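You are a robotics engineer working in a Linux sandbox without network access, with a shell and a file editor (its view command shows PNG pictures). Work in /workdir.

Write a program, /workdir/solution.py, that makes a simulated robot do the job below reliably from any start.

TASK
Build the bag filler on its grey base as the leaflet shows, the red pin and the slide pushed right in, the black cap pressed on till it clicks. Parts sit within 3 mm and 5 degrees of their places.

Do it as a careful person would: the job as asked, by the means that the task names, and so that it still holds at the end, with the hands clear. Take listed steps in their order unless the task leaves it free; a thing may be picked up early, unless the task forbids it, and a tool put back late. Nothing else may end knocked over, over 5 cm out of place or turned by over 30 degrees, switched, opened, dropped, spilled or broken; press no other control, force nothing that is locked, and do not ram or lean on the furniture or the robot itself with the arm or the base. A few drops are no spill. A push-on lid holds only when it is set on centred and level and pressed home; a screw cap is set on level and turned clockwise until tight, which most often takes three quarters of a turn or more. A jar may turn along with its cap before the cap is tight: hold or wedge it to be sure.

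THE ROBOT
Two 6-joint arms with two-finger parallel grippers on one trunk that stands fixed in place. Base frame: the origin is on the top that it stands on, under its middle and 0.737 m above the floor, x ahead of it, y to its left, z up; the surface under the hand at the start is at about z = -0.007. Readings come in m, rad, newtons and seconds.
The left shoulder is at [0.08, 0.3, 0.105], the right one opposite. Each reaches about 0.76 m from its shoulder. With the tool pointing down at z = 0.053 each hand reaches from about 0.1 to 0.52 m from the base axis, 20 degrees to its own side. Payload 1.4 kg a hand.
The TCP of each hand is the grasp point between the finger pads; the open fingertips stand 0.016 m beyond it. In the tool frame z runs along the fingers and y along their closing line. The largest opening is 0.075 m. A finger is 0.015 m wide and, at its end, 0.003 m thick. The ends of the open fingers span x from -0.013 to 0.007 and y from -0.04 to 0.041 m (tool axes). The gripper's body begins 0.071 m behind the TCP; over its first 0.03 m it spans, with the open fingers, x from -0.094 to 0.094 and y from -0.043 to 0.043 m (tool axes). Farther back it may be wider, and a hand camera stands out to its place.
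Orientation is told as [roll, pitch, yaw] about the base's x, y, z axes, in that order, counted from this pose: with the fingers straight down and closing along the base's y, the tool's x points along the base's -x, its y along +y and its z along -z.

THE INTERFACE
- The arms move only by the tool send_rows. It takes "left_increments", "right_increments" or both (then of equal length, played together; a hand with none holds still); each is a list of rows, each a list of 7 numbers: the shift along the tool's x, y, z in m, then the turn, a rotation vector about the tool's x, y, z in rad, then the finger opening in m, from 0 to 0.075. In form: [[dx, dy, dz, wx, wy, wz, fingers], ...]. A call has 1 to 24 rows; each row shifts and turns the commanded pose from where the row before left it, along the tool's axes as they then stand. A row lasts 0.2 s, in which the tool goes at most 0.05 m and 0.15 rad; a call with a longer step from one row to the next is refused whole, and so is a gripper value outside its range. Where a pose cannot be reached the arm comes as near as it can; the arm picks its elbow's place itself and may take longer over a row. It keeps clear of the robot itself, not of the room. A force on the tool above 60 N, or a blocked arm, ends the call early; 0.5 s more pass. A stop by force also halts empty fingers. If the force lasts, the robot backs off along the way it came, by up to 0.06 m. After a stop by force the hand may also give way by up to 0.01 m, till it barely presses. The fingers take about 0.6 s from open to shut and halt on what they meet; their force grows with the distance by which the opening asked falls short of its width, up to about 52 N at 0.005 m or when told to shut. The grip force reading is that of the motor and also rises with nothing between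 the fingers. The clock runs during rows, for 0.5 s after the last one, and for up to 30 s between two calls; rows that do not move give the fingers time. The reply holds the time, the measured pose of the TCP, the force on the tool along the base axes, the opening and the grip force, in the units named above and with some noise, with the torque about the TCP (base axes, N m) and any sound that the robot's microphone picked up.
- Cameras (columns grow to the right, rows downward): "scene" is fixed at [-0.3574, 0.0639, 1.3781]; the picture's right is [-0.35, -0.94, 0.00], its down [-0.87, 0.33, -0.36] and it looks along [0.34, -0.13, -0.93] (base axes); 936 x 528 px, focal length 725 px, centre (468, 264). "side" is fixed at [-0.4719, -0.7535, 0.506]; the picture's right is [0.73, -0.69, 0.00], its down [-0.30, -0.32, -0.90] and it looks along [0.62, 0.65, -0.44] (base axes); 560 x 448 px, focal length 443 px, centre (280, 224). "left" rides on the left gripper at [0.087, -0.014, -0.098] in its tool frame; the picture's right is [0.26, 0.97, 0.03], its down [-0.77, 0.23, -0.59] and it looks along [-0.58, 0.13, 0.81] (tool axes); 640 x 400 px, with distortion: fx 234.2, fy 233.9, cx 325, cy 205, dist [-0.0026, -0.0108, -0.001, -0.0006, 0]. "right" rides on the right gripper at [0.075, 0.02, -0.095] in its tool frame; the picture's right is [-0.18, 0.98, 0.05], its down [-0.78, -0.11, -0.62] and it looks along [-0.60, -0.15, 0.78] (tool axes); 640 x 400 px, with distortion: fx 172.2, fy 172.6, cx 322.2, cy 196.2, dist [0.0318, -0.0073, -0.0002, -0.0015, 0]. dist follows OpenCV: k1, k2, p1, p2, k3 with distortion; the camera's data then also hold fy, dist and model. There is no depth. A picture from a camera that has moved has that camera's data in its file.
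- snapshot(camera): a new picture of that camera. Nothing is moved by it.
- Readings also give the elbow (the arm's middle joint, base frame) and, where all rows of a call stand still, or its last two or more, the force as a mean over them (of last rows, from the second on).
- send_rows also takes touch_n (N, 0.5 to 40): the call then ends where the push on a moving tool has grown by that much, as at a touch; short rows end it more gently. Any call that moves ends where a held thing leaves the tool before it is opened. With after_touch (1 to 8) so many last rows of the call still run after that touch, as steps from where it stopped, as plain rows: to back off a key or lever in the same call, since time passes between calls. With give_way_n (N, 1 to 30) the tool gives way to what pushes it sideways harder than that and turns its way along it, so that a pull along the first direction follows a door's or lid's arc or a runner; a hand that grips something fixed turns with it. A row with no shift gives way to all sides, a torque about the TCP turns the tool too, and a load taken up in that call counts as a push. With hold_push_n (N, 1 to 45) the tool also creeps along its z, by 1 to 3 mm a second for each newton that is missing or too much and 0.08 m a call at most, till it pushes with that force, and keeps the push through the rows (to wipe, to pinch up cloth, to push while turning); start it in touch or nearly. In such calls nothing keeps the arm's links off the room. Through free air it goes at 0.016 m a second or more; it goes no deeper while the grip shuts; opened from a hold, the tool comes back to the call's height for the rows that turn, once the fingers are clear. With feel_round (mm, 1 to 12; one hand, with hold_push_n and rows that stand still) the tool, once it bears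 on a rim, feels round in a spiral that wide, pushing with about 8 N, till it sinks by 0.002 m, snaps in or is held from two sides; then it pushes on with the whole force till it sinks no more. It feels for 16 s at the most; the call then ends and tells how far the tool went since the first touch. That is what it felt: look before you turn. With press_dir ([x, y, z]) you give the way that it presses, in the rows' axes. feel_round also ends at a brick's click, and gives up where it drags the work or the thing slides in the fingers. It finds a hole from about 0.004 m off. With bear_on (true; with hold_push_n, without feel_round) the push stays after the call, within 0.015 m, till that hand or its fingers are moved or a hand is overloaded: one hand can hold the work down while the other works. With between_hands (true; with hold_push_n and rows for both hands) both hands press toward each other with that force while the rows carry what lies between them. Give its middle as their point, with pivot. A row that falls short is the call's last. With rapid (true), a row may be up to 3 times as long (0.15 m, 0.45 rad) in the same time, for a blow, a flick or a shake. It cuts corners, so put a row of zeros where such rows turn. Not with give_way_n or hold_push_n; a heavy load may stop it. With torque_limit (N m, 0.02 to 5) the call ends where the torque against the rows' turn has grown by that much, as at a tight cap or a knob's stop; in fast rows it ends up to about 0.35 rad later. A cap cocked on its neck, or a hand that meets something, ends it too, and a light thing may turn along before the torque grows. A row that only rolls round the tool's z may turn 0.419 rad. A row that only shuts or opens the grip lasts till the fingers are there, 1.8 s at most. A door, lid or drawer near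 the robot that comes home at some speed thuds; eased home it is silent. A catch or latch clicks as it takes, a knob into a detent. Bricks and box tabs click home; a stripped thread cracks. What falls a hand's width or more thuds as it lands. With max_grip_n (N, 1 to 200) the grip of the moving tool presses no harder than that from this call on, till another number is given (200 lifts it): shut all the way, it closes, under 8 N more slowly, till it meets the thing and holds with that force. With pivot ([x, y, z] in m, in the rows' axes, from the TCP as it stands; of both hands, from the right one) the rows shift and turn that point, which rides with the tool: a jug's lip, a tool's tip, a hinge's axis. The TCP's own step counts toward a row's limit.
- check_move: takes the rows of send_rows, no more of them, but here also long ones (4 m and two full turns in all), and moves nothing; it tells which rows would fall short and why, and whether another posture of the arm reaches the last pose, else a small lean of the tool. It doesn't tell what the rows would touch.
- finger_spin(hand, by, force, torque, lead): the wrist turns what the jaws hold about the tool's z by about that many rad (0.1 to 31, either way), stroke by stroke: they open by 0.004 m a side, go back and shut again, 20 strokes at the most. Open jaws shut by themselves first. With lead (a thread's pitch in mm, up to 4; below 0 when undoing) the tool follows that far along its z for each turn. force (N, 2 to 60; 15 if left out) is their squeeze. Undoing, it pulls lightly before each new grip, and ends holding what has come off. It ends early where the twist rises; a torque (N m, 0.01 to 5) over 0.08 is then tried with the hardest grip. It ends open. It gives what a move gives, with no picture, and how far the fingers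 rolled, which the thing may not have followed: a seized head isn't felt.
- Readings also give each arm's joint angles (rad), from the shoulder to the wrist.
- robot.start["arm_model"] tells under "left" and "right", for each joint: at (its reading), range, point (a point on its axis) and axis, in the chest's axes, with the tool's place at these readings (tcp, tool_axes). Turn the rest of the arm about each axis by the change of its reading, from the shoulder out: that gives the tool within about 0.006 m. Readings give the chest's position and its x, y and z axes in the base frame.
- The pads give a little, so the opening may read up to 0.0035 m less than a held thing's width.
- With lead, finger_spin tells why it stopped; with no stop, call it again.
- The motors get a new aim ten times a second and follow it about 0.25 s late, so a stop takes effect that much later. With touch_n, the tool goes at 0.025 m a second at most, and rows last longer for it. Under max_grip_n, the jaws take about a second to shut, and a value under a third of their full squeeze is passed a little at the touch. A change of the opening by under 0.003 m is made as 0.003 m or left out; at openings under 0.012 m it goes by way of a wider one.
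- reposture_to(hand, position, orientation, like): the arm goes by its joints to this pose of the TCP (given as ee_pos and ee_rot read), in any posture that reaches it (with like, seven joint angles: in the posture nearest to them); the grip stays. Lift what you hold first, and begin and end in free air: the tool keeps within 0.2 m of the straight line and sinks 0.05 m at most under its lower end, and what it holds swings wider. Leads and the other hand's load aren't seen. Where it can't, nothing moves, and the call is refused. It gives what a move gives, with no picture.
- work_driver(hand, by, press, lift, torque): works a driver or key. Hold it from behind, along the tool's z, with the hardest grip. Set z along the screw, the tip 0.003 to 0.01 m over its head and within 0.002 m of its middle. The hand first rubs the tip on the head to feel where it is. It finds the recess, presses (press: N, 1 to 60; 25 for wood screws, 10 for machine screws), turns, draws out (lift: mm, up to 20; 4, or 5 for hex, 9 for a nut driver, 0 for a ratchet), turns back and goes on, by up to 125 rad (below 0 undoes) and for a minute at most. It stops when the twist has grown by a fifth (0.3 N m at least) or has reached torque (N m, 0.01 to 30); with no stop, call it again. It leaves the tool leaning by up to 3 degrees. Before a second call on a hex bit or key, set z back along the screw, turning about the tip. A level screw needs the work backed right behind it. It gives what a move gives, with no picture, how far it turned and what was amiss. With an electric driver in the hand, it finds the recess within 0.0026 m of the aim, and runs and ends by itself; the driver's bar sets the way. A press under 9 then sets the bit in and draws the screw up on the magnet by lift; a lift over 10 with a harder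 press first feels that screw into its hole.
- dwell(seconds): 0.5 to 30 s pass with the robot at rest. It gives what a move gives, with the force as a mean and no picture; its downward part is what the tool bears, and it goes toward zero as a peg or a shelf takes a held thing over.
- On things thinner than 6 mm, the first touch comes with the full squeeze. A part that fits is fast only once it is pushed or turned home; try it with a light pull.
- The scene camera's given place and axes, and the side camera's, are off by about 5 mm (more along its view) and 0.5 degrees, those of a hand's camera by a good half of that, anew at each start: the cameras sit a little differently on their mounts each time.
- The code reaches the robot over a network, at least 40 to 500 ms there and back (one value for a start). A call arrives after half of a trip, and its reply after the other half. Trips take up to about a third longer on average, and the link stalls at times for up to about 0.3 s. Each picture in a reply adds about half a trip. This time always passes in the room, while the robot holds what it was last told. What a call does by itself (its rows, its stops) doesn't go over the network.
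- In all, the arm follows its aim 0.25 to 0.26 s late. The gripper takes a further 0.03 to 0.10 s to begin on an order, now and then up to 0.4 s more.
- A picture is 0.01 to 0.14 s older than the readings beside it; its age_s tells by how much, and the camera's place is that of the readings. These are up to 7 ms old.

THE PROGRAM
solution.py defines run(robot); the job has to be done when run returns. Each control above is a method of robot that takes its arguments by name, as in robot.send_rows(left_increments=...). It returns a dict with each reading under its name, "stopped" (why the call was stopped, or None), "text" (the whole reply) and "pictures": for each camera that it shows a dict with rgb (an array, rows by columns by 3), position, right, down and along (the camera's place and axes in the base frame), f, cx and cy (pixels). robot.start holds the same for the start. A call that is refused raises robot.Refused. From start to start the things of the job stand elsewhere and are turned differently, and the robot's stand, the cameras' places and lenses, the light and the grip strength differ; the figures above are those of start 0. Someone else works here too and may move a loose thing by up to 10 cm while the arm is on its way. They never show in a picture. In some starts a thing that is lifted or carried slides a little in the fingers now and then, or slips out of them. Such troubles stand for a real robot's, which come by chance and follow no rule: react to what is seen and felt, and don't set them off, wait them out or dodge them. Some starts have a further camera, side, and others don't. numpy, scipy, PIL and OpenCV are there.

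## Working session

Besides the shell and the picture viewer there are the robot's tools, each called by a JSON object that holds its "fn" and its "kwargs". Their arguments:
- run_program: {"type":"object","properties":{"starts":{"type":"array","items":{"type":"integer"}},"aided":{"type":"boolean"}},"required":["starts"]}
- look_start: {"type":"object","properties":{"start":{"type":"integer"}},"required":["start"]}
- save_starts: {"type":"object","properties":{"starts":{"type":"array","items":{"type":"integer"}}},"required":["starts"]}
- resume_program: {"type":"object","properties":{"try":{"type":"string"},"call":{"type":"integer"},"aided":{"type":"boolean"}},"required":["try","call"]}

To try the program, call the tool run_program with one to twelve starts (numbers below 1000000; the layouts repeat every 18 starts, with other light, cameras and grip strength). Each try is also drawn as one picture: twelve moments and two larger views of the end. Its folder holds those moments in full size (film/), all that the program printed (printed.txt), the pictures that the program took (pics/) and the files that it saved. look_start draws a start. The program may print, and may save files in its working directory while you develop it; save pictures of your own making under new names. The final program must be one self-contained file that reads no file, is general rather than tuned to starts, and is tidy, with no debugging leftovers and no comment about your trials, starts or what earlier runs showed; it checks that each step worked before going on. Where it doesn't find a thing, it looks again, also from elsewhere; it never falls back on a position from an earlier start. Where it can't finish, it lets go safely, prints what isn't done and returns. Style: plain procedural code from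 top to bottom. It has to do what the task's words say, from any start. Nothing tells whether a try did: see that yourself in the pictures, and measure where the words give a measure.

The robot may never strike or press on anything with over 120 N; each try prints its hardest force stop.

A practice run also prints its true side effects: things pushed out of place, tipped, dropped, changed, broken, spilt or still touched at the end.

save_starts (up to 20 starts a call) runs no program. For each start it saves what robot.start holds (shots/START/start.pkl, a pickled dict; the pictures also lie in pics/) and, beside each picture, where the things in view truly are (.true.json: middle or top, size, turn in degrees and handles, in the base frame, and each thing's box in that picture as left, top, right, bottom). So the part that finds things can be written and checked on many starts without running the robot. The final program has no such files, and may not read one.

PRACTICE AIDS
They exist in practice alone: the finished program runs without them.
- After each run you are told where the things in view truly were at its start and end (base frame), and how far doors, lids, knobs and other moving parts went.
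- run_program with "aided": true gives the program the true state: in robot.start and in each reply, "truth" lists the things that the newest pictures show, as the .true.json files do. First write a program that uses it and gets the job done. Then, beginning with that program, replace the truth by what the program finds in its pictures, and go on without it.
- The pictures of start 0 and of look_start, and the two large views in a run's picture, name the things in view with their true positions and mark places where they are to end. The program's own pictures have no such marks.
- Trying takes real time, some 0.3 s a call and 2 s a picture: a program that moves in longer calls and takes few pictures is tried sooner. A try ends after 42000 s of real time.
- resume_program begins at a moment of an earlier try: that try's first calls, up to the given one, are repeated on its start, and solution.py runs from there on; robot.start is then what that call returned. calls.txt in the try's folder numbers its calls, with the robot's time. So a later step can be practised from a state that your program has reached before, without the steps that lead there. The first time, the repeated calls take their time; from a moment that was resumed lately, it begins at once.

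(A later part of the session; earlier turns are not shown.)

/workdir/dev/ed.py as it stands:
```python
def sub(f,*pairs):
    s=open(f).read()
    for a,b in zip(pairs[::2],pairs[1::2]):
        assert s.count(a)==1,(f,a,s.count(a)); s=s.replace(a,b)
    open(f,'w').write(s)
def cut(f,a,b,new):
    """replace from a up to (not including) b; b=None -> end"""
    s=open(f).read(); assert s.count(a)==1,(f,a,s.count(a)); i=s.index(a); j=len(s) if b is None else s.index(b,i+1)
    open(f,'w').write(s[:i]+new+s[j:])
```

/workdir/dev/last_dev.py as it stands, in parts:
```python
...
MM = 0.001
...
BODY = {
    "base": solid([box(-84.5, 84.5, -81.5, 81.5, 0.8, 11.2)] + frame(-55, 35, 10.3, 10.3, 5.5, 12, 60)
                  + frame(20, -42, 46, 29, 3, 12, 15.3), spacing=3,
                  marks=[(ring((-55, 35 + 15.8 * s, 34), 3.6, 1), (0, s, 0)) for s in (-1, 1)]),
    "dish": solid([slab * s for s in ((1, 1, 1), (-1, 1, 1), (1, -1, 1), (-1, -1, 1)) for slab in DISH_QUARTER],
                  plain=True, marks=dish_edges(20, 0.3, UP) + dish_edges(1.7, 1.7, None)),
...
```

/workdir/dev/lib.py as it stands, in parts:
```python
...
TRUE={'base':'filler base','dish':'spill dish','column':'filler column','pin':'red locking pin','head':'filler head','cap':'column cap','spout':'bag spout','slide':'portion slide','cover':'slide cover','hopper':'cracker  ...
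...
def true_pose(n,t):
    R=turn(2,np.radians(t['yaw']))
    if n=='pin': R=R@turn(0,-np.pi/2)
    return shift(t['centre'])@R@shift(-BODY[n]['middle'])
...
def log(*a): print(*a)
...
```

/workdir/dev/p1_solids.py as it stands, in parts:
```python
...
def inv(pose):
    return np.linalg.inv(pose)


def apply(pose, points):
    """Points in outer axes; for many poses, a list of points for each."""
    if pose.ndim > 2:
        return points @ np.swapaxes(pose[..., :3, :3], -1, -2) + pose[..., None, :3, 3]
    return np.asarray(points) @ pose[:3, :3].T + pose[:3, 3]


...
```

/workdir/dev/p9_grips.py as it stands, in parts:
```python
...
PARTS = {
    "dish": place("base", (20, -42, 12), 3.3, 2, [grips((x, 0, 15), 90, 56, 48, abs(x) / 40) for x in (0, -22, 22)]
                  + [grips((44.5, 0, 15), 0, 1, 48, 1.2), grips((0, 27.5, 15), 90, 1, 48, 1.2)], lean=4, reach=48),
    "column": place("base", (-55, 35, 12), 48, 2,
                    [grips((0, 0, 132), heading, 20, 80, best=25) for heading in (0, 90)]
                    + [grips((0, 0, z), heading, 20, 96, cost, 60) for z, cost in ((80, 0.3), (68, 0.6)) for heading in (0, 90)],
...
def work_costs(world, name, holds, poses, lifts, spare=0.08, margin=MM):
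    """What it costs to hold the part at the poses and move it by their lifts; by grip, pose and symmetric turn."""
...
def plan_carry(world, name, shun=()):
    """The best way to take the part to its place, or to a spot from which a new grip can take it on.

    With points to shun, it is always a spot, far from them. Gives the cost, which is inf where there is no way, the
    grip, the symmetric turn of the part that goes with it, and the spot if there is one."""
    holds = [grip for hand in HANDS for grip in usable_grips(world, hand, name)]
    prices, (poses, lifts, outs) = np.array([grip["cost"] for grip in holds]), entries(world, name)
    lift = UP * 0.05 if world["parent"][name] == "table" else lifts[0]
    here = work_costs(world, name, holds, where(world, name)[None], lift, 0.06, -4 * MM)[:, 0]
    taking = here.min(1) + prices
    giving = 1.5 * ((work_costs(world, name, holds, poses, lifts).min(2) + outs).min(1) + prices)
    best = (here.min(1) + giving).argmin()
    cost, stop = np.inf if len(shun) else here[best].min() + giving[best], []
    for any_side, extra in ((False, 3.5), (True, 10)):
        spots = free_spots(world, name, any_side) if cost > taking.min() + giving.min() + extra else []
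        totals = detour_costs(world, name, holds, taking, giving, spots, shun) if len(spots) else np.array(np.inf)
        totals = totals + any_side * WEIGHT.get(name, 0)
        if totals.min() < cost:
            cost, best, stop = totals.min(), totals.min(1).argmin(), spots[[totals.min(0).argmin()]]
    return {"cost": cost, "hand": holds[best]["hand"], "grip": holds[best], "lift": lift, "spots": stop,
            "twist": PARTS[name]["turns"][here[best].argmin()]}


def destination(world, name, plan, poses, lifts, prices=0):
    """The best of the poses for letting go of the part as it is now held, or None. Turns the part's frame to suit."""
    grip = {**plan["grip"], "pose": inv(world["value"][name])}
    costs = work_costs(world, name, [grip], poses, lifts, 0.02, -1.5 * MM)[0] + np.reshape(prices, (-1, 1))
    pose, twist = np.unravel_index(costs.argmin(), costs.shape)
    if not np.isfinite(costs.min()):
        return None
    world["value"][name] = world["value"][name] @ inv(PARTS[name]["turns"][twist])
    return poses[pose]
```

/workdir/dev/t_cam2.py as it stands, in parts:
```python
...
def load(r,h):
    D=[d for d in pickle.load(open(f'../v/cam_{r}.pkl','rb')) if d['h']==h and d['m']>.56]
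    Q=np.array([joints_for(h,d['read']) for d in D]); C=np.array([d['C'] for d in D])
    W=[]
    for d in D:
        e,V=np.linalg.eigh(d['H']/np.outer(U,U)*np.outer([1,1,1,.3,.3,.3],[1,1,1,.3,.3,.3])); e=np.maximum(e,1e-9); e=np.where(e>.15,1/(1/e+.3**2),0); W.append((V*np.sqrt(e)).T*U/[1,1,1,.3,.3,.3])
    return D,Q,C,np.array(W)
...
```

```bash
cd /workdir/dev; export OMP_NUM_THREADS=1 OPENBLAS_NUM_THREADS=1; cat judge.py; python3 judge.py '036*' | cut -c1-420
```

```text
"""judge.py 'NNN*': last true poses of the parts against their places, in the base's frame"""
from lib import *
N={v:k for k,v in TRUE.items()}
def goal(n): return np.eye(4) if n=='base' else goal(PARTS[n]['parent'])@PARTS[n]['pose']
for d in sorted(sum([glob.glob(f'/workdir/runs/{r}') for r in sys.argv[1:]],[])):
    if not os.path.exists(d+'/log.pkl'): print(d,'no log'); continue
    L=pickle.load(open(d+'/log.pkl','rb')); last={}
    for n,name,kw,rep in L:
        if name!='snapshot' or not rep.get('truth'): continue
        ts=rep['truth']['things'] if isinstance(rep['truth'],dict) else rep['truth']; T={N[t['name']]:t for t in ts if t['name'] in N}
        if 'base' not in T: continue
        B=true_pose('base',T['base'])
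        for k,t in T.items():
            if k in PARTS: last[k]=np.r_[(apply(inv(B),t['centre'])-apply(goal(k),BODY[k]['middle']))*1e3,((t['yaw']-T['base']['yaw']+90)%180-90)*(len(PARTS[k]['turns'])<4),t['tilt']*(k!='pin')]
    last={k:v-np.r_[last.get(PARTS[k]['parent'],v*0)[:3],0,0] for k,v in last.items()}
    if 'pin' in last: last['pin'][1]+=1.1
    bad=[k for k in PARTS if k not in last or np.linalg.norm(last[k][:3])>2.9 or np.abs(last[k][3:]).max()>4]
    print(d.split('/')[-1],len(L),'calls','OK' if not bad else 'BAD',' '.join(f"{k[:3]}{np.linalg.norm(last[k][:3]):.1f}" for k in PARTS if k not in bad),*[f'{k}{last[k].round().astype(int).tolist() if k in last else None}' for k in bad[:3]])
/workdir/runs/036_start45 no log
036_start48 507 calls OK dis1.2 col1.3 pin0.6 hea1.4 cap2.2 spo0.8 sli0.5 cov0.8 hop2.7 lid1.2
036_start49 480 calls OK dis0.6 col1.0 pin0.9 hea1.1 cap2.4 spo1.0 sli1.3 cov1.6 hop2.6 lid1.6
036_start50 544 calls OK dis1.5 col0.5 pin1.5 hea0.7 cap2.2 spo1.4 sli1.2 cov0.3 hop2.5 lid1.2
036_start51 510 calls OK dis1.4 col1.1 pin1.0 hea1.4 cap2.2 spo0.8 sli1.0 cov1.5 hop1.9 lid0.7
036_start52 585 calls OK dis1.0 col1.1 pin1.2 hea0.8 cap2.2 spo1.1 sli1.0 cov1.4 hop2.7 lid1.2
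036_start53 562 calls OK dis1.6 col1.1 pin0.7 hea0.1 cap2.2 spo1.0 sli1.0 cov1.6 hop1.6 lid1.6
036_start54 584 calls BAD dis0.8 col1.0 pin0.5 hea1.1 cap2.4 spo0.7 sli1.6 cov2.4 hop1.0 lid[2, -1, -1, 0, 2]
036_start60 561 calls OK dis1.0 col1.0 pin0.5 hea0.9 cap2.2 spo1.7 sli1.1 cov1.9 hop2.5 lid1.6
```

```bash
cd /workdir/dev; export OMP_NUM_THREADS=1 OPENBLAS_NUM_THREADS=1
```

```text
(no output)
```

```bash
cd /workdir/dev; export OMP_NUM_THREADS=1 OPENBLAS_NUM_THREADS=1; cat > t.py <<'E'
from lib import *
N={v:k for k,v in TRUE.items()}
def goal(n): return np.eye(4) if n=='base' else goal(PARTS[n]['parent'])@PARTS[n]['pose']
A={}
for d in sorted(glob.glob('/workdir/runs/036*')+glob.glob('/workdir/runs/030*')+glob.glob('/workdir/runs/029*')):
    if not os.path.exists(d+'/log.pkl'): continue
    L=pickle.load(open(d+'/log.pkl','rb')); last={}
    for n,name,kw,rep in L:
        if name!='snapshot' or not rep.get('truth'): continue
        ts=rep['truth']['things'] if isinstance(rep['truth'],dict) else rep['truth']; T={N[t['name']]:t for t in ts if t['name'] in N}
        if 'base' not in T: continue
        B=true_pose('base',T['base'])
        for k,t in T.items():
            if k in PARTS: last[k]=np.r_[(apply(inv(B),t['centre'])-apply(goal(k),BODY[k]['middle']))*1e3,t['tilt']]
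    if max(np.abs(v[:3]).max() for v in last.values())<9:
        for k,v in last.items(): A.setdefault(k,[]).append(v)
print(T['base'],T.get('lid'))
for k in PARTS:
    a=np.array(A[k]); print(k,len(a),a.mean(0),a.std(0),np.sort(np.linalg.norm(a[:,:3],axis=1)).round(1))
E
python3 t.py
```

```text
{'name': 'filler base', 'centre': [0.329, 0.116, 0.026], 'size': [0.17, 0.164, 0.06], 'yaw': -88.0, 'tilt': 0, 'foot_top_z': [-0.004, 0.056]} {'name': 'hopper lid', 'centre': [0.365, 0.092, 0.243], 'size': [0.098, 0.098, 0.028], 'yaw': -117.0, 'tilt': 1, 'foot_top_z': [0.228, 0.259]}
dish 15 [-0.07 -0.3   0.45  0.  ] [0.72 0.89 0.   0.  ] [0.6 0.6 0.8 0.8 1.  1.  1.2 1.4 1.4 1.4 1.4 1.5 1.6 1.6 1.9]
column 15 [ 0.54 -0.02  0.4   1.  ] [0.48 0.57 0.   0.  ] [0.5 0.5 0.5 0.7 0.9 1.  1.  1.  1.  1.1 1.1 1.1 1.2 1.3 1.5]
pin 15 [ 0.12 -1.24 -0.   92.8 ] [0.63 0.52 0.49 0.75] [0.9 1.  1.  1.1 1.2 1.2 1.2 1.2 1.3 1.5 1.8 1.9 2.1 2.4 2.5]
head 15 [ 0.75 -0.09  0.07  1.27] [0.41 0.5  0.47 0.44] [0.5 0.6 0.7 0.7 0.8 0.8 1.1 1.2 1.2 1.2 1.3 1.3 1.3 1.4 1.6]
cap 15 [ 1.51 -0.15  2.4   1.  ] [0.54 0.65 0.   0.  ] [2.6 2.6 2.6 2.7 2.8 2.8 2.8 2.8 2.9 3.2 3.2 3.2 3.3 3.3 3.4]
spout 15 [0.04 0.03 0.13 1.27] [0.67 0.63 0.57 0.44] [0.6 0.7 0.8 0.8 0.8 1.  1.  1.  1.1 1.1 1.1 1.2 1.3 1.5 1.8]
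slide 15 [ 1.04 -0.44 -0.4   1.27] [0.79 0.49 0.37 0.44] [0.5 0.6 0.6 0.7 1.1 1.1 1.3 1.4 1.6 1.8 1.8 1.9 2.  2.4 2.7]
cover 15 [ 1.37 -0.41 -0.8   1.27] [0.77 0.62 0.37 0.44] [0.6 0.8 0.9 1.2 1.6 1.6 1.7 1.7 2.2 2.2 2.2 2.2 2.3 2.3 3.6]
hopper 15 [ 2.98 -0.43  0.1   1.27] [1.11 1.09 0.37 0.44] [1.1 1.7 1.8 2.7 2.7 3.  3.1 3.4 3.8 3.8 3.8 4.3 4.4 4.5 4.5]
lid 15 [ 4.03 -0.53 -0.6   1.27] [1.27 1.37 0.37 0.44] [1.9 2.4 3.1 3.1 3.8 3.9 4.  4.4 4.7 5.1 5.3 5.4 5.5 5.9 6.6]
```

```bash
cd /workdir/dev; export OMP_NUM_THREADS=1 OPENBLAS_NUM_THREADS=1; cat > t.py <<'E'
from lib import *
import re
N={v:k for k,v in TRUE.items()}
def goal(n): return np.eye(4) if n=='base' else goal(PARTS[n]['parent'])@PARTS[n]['pose']
for d in sorted(glob.glob('/workdir/runs/036*')+glob.glob('/workdir/runs/030*')):
    if not glob.glob(d+'/cp_*lid.pkl') or not os.path.exists(d+'/log.pkl'): continue
    c=int(re.search(r'cp_(\d+)',glob.glob(d+'/cp_*lid.pkl')[0])[1])
    L=pickle.load(open(d+'/log.pkl','rb')); H=[]; Li=[]
    for n,name,kw,rep in L:
        if name!='snapshot' or not rep.get('truth') or n<c-1: continue
        ts=rep['truth']['things'] if isinstance(rep['truth'],dict) else rep['truth']; T={N[t['name']]:t for t in ts if t['name'] in N}
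        if not {'base','hopper','cover'}<=set(T): continue
        B=true_pose('base',T['base']); o={k:(apply(inv(B),t['centre'])-apply(goal(k),BODY[k]['middle']))*1e3 for k,t in T.items() if k in PARTS}
        H.append(o['hopper']-o['cover'])
        if 'lid' in o: Li.append(o['lid']-o['hopper'])
    print(d[-11:],T.get('base',{}).get('yaw'),[l.split()[2:4] for l in open(d+'/log.txt') if re.search('hopper (left|right)',l)][-1:],H[0][:2]-[.8,0],H[-1][:2]-[.8,0],'lid',Li[-1][:2]-[1.1,0])
E
python3 t.py
```

```text
030_start28 -96.0 [['left', 'cost']] [1.41 1.2 ] [0.42 1.1 ] lid [-0.1  0.1]
030_start37 -80.0 [['right', 'cost']] [-0.3   0.98] [-0.3   0.98] lid [-0.11 -0.17]
030_start38 -103.0 [['right', 'cost']] [0.5  0.22] [ 1.7  -0.52] lid [-0.12  0.22]
030_start39 -99.0 [['right', 'cost']] [-0.47  0.  ] [-0.47  0.  ] lid [-0.11  0.16]
030_start43 -98.0 [['left', 'cost']] [0.52 0.07] [ 0.22 -4.95] lid [-1.25 -6.08]
030_start44 -108.0 [['right', 'cost']] [0.48 0.31] [ 0.79 -0.64] lid [-0.14  0.31]
030_start47 86.0 [['right', 'cost']] [ 0.59 -0.93] [ 0.59 -0.93] lid [-0.03 -0.93]
036_start48 -83.0 [['right', 'cost']] [1.63 0.75] [1.63 0.75] lid [-0.1  -0.12]
036_start49 -99.0 [['right', 'cost']] [-0.47  0.  ] [ 0.83 -1.82] lid [ 0.05 -0.83]
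036_start50 -99.0 [['right', 'cost']] [1.5  0.31] [1.5  0.31] lid [-0.11  0.16]
036_start51 -173.0 [['right', 'cost']] [-0.47  0.  ] [0.64 0.87] lid [-1.09  0.  ]
036_start52 -100.0 [['right', 'cost']] [ 0.69 -0.81] [ 1.67 -0.64] lid [-0.11  0.17]
036_start53 -84.0 [['left', 'cost']] [ 0.52 -0.1 ] [ 0.52 -0.1 ] lid [0.01 0.89]
036_start54 76.0 [['right', 'cost']] [-0.23 -0.97] [-0.47  0.  ] lid [ 1.33 -1.46]
036_start60 -88.0 [['right', 'cost']] [ 1.49 -1.07] [ 1.53 -0.07] lid [-0.06  0.96]
```

```bash
cd /workdir/dev; export OMP_NUM_THREADS=1 OPENBLAS_NUM_THREADS=1; python3 - <<'E'
from ed import *
sub('p9_grips.py','''    giving = 1.5 * ((work_costs(world, name, holds, poses, lifts).min(2) + outs).min(1) + prices)
''','''    for spare in (0.08, 0.045, 0.015):
        giving = 1.5 * ((work_costs(world, name, holds, poses, lifts, spare).min(2) + outs).min(1) + prices)
        if np.isfinite(giving.min()):
            break
''','''poses, lifts, 0.02, -1.5 * MM)[0]''','''poses, lifts, 0.01, -1.5 * MM)[0]''')
E
cat p5_fit.py p8_look.py
```

```text
# ---------------------------------------------------------------- fitting known shapes to a picture

def blockers(world, view):
    """Everything that may hide a thing from this camera, as (body, pose)."""
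    things = placed(world) + STAND
    for hand in HANDS:
        things += gripper(where(world, hand), world["opening"][hand])
        links = arm_links(world, hand) + [(CAMERA, where(world, hand + " camera"))]
        things += links[:2] if view["camera"] == hand + " camera" else links
    return things


def visible_edges(view, camera, body, pose, things, most=400):
    """The body's edge points and tangents, in its own frame, that the camera sees past the things."""
    points, tangents, outward = all_edges(body, apply(inv(pose), camera[:3, 3]))
    pixels = project(view, apply(inv(camera) @ pose, points))
    seen = in_picture(view, pixels)
    seen[seen] = unhidden(camera[:3, 3], apply(pose, points[seen] + 0.25 * MM * outward[seen]), things)
    keep = np.flatnonzero(seen)[np.sort(np.unique(pixels[seen] // 1.5, axis=0, return_index=True)[1])]
    keep = keep[::len(keep) // most + 1]
    return points[keep], tangents[keep]


def edge_pixels(view, camera, pose, points, tangents):
    """Pixels and normals of edge points, and how far a small motion of the body shifts each along its normal."""
    outer = apply(pose, points)
    pixels = project(view, apply(inv(camera), outer))
    rates = (project(view, apply(inv(camera), outer[:, None] + 1e-5 * np.eye(3))) - pixels[:, None]) / 1e-5
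    normals = unit(np.einsum("nk,nkj->nj", tangents @ pose[:3, :3].T, rates))[:, ::-1] * [1, -1]
    across = np.einsum("nkj,nj->nk", rates, normals)
    return pixels, normals, np.hstack([across, np.cross(outer, across)])


def nearest_edges(view, pixels, normals, width):
    """The offset of the best edge near each point, and a weight from 0 to 1."""
    offsets, strength = edge_offsets(view, pixels, normals, int(2.5 * width) + 1)
    weights = strength * np.exp(-0.5 * (offsets / width) ** 2)
    best = np.arange(len(pixels)), weights.argmax(1)
    return offsets[best], weights[best]


def edge_directions(tone, blur):
    """A picture of the edges' directions as doubled angles, of length near 1 on a clear edge."""
    tone = blurred(tone, 0.7)
    dx, dy = cv2.Sobel(tone, -1, 1, 0) / 8, cv2.Sobel(tone, -1, 0, 1) / 8
    xx, xy, yy = (dx * dx).sum(2), (dx * dy).sum(2), (dy * dy).sum(2)
    return blurred(np.dstack([xx - yy, 2 * xy]) / (xx + yy + 5)[..., None], blur)


def edge_agreement(directions, pixels, normals):
    """How well the picture's edges run along the given ones, for each set of pixels."""
    found = cv2.remap(directions, pixels.astype(np.float32), None, cv2.INTER_NEAREST)
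    doubled = np.stack([normals[:, 0] ** 2 - normals[:, 1] ** 2, 2 * normals[:, 0] * normals[:, 1]], -1)
    return found.reshape(len(found), -1) @ doubled.ravel().astype(np.float32) / len(normals)


def first_guesses(world, view, pieces, count):
    """Tries the pieces, as one rigid whole, all over the range that the filter allows; gives the best steps."""
    camera = where(world, view["camera"])
    outer = np.vstack([apply(where(world, name) @ offset, points) for name, offset, points, _ in pieces])
    found = [edge_pixels(view, camera, where(world, name) @ offset, *edges) for name, offset, *edges in pieces]
    some = slice(None, None, len(outer) // 160 + 1)
    outer, normals, rows = outer[some], np.vstack([f[1] for f in found])[some], np.vstack([f[2] for f in found])[some]
    relative = influence(world, pieces[0][0]) - influence(world, view["camera"])
    variances, modes = np.linalg.eigh(relative @ world["cov"] @ relative.T)
    modes = modes * np.sqrt(np.maximum(variances, 1e-14))
    sizes, mix = np.linalg.eigh((rows @ modes).T @ (rows @ modes) / len(rows))
    modes, sizes = modes @ mix, np.sqrt(np.maximum(sizes, 1e-9))
    spacing = 1.3
    while np.prod(2 * np.floor(3.3 * sizes / spacing) + 1) > 40000:
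        spacing *= 1.1
    grid = np.stack(np.meshgrid(*[np.arange(-(3.3 * s // spacing), 3.3 * s // spacing + 1) * spacing / s
                                  for s in sizes]), -1).reshape(-1, 6)
    grid = grid[np.linalg.norm(grid, axis=1) < 3.5]
    twists, directions, scores = grid @ modes.T, edge_directions(view["tone"], 0.55 * spacing), -0.004 * (grid ** 2).sum(1)
    for some in batches(len(grid), 500):
        moved = outer + twists[some, None, :3] + np.cross(twists[some, None, 3:], outer)
        scores[some] += edge_agreement(directions, project(view, apply(inv(camera), moved).astype(np.float32)), normals)
    to_step = world["cov"] @ relative.T @ np.linalg.pinv(relative @ world["cov"] @ relative.T, 1e-10)
    steps = []
    while len(steps) < count and np.isfinite(scores.max()):
        steps.append(to_step @ twists[scores.argmax()])
        scores[np.linalg.norm((grid - grid[scores.argmax()]) * sizes, axis=1) < max(2.5, 1.5 * spacing)] = -np.inf
    return steps, spacing


def settle_fit(world, view, pieces, step, widths):
    """Draws the pieces' edges onto the picture's. Gives the step, what it tells, and each piece's edge weights."""
    for width in widths:
        trial = corrected(world, step)
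        camera, on_camera = where(trial, view["camera"]), influence(trial, view["camera"])
        information, pull, matches = 0, 0, []
        for name, offset, points, tangents in pieces:
            pixels, normals, rows = edge_pixels(view, camera, where(trial, name) @ offset, points, tangents)
            offsets, weights = nearest_edges(view, pixels, normals, width)
            matches.append(weights)
            weighted = rows.T * weights * min(1.0, 40 / len(points)) / 0.5 ** 2
            relative = influence(trial, name) - on_camera
            information = information + relative.T @ (weighted @ rows) @ relative
            pull = pull + relative.T @ (weighted @ offsets)
        after = np.linalg.solve(np.eye(len(step)) + world["cov"] @ information, world["cov"])
        step = after @ (pull + information @ step)
    return step, (after + after.T) / 2, matches


def edge_pieces(world, view, shapes):
    """The visible edges of shapes given as (name of what carries it, offset from that, body)."""
    camera, things = where(world, view["camera"]), blockers(world, view)
    pieces = [(name, offset, *visible_edges(view, camera, body, where(world, name) @ offset, things))
              for name, offset, body in shapes]
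    return [piece for piece in pieces if len(piece[2]) >= 12]


def match_of(weights):
    """The mean weight of the edges, drawn toward that of a chance fit where they are few."""
    return np.concatenate(weights + [np.full(15, 0.35)]).mean()


def fit(world, view, shapes):
    """Fits the shapes to the picture. Gives how well their edges match, from 0 to 1, and the world with that fit."""
    pieces = edge_pieces(world, view, shapes)
    if not pieces:
        return 0.0, world
    steps, spacing = first_guesses(world, view, pieces, 4)
    inverse, tried = np.linalg.pinv(world["cov"], 1e-11, hermitian=True), []
    for step in steps:
        pieces = edge_pieces(corrected(world, step), view, shapes)
        if pieces:
            step, _, matches = settle_fit(world, view, pieces, step, [1.3 * spacing, spacing, 1.3, 1.0, 1.0])
            tried.append((match_of(matches) - 0.004 * step @ inverse @ step, step))
    step = max(tried, key=lambda t: t[0])[1] if tried else steps[0]
    pieces = edge_pieces(corrected(world, step), view, shapes)
    if not pieces:
        return 0.0, world
    step, cov, matches = settle_fit(world, view, pieces, step, [1.0] * 4)
    return match_of(matches), {**corrected(world, step), "cov": cov}


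def shapes_of(names):
    return [(name, np.eye(4), BODY[name]) for name in names]


def fit_fingers(world, view, hand):
    """Finds how the hand's camera sits, from the fingers that it sees."""
    shapes = [(hand, shift(0, side * world["opening"][hand] / 2, 0), FINGER[side]) for side in FINGER]
    match, fitted = fit(world, view, shapes)
    if match > 0.55:
        world.update(fitted)
    return match


# ---------------------------------------------------------------- looking

SHINY = ("dish", "cover")


def see(world, camera):
    view = {**view_of(world["robot"].snapshot(camera=camera)["pictures"][camera]), "camera": camera + " camera"}
    if camera in HANDS:
        note_hand(world, camera, view["pose"] @ inv(world["mount"][camera]))
    return {**view, "read": dict(world["read"])}


def unsure(world, name, slack, moved=np.zeros(3), about=None):
    """A copy of the world in which the thing has moved so far along its parent's axes, give or take the slack."""
    changed = at_readings(world, world["read"])
    changed["value"][name] = shift(moved) @ world["value"][name]
    doubt(changed, name, slack, about)
    return changed


def sunk(world, name):
    """Whether the part seems to lie deep in the base or the table; other edges must then have passed for its own."""
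    ground = [(BODY["base"], where(world, "base")), (TABLE, where(world, "table") @ shift(0, 0, -4 * MM))]
    return gaps(ground, apply(where(world, name), BODY[name]["inside"]), 0.0) < -4.5 * MM


def recognise(world, views, names, others=()):
    """Corrects the beliefs by the pictures if they show these things about where they should be. Tells whether.

    The others are worlds in which something has moved; one of them wins where it fits clearly better."""
    results, enough = [], 0.43 if names[0] in SHINY else 0.48
    for fitted in [world, *others]:
        matches = []
        for view in views:
            match, after = fit(at_readings(fitted, view["read"]), view, shapes_of(names))
            matches.append(max(match, 0.3))
            fitted = after if match >= enough - 0.07 else fitted
        seen = max(matches) >= enough and not (names[0] in SHINY and sunk(fitted, names[0]))
        results.append((seen, sum(matches) - 0.05 * bool(results), fitted))
    seen, _, fitted = max(results, key=lambda result: result[:2])
    if seen:
        world.update(at_readings(fitted, world["read"]))
    return seen


def see_work(world, view):
    """Finds what is built so far, which may have been shifted. Tells whether the picture shows it."""
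    return recognise(world, [view], world["built"], [unsure(world, "base", spread(far, far, 0, 0, 0, 3)) for far in (6, 32)])


def viewpoint(world, hand, points, sides, far, avoid):
    """Joint angles from which the camera sees the points well, from about so far off toward one of the sides.

    Gives their cost too, which is inf where there are none."""
    dice, target, count = world["dice"], points.mean(0), 6000
    joints = dice.uniform([0, 0, 0, 0.1, -1.3, -1.7], [0, 0, 0, 1.9, 1.3, 1.7], (count, 6))
    joints[:, 0] = np.arctan2(*(target - shoulder(hand))[1::-1])
    axes, mount = tool_pose(root(world, hand), joints)[:, :3, :3], world["value"][hand + " camera"]
    rays = axes @ mount[:3, :3] @ unit(np.array([0, -0.3, 1]))
    spans = far * np.exp(dice.uniform(-0.15, 1.0, count))
    joints = joints_for(root(world, hand), pose_of(axes, target - rays * spans[:, None] - axes @ mount[:3, 3]))
    costs = (8 * (1 - (-rays @ unit(np.array(sides, float)).T).max(1)) + 3 * np.abs(np.log(spans / far))
             + 0.12 * np.abs(joints - true_joints(world, hand)).sum(1))
    order = np.flatnonzero(reachable(world, hand, joints, 0.08))
    order, best = order[np.argsort(costs[order])], []
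    things, carried = surroundings(world) + other_arm(world, hand), hand_balls(world, hand, 0.075)
    while len(order) and len(best) < 30:
        some, order = order[:200], order[200:]
        free = np.minimum(room(world, hand, joints[some], carried, things + avoid), headroom(world, hand, joints[some], carried))
        best += list(some[free > 0.025][:40])
    for i in best:
        tool = tool_pose(root(world, hand), joints[i])
        eye = (tool @ mount)[:3, 3]
        costs[i] += 5 * (1 - unhidden(eye, points + 0.02 * unit(eye - points), things + gripper(tool, 0.075)).mean())
    return min([(costs[i], joints[i]) for i in best], key=lambda pair: pair[0], default=(np.inf, None))


def outline_of(world, name):
    return apply(where(world, name), thinned(BODY[name]["skin"], BODY[name]["radius"] / 2))


def look_at(world, hands, points, sides, far, avoid=()):
    """A picture of the points by whichever of these hands is empty and can take it best, or None."""
    options = [(*viewpoint(world, hand, points, sides, far, list(avoid)), hand) for hand in hands if not held_by(world, hand)]
    for cost, joints, hand in sorted(options, key=lambda option: option[0]):
        if np.isfinite(cost) and travel(world, hand, joints, 0.075):
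            return see(world, hand)
    return None
```

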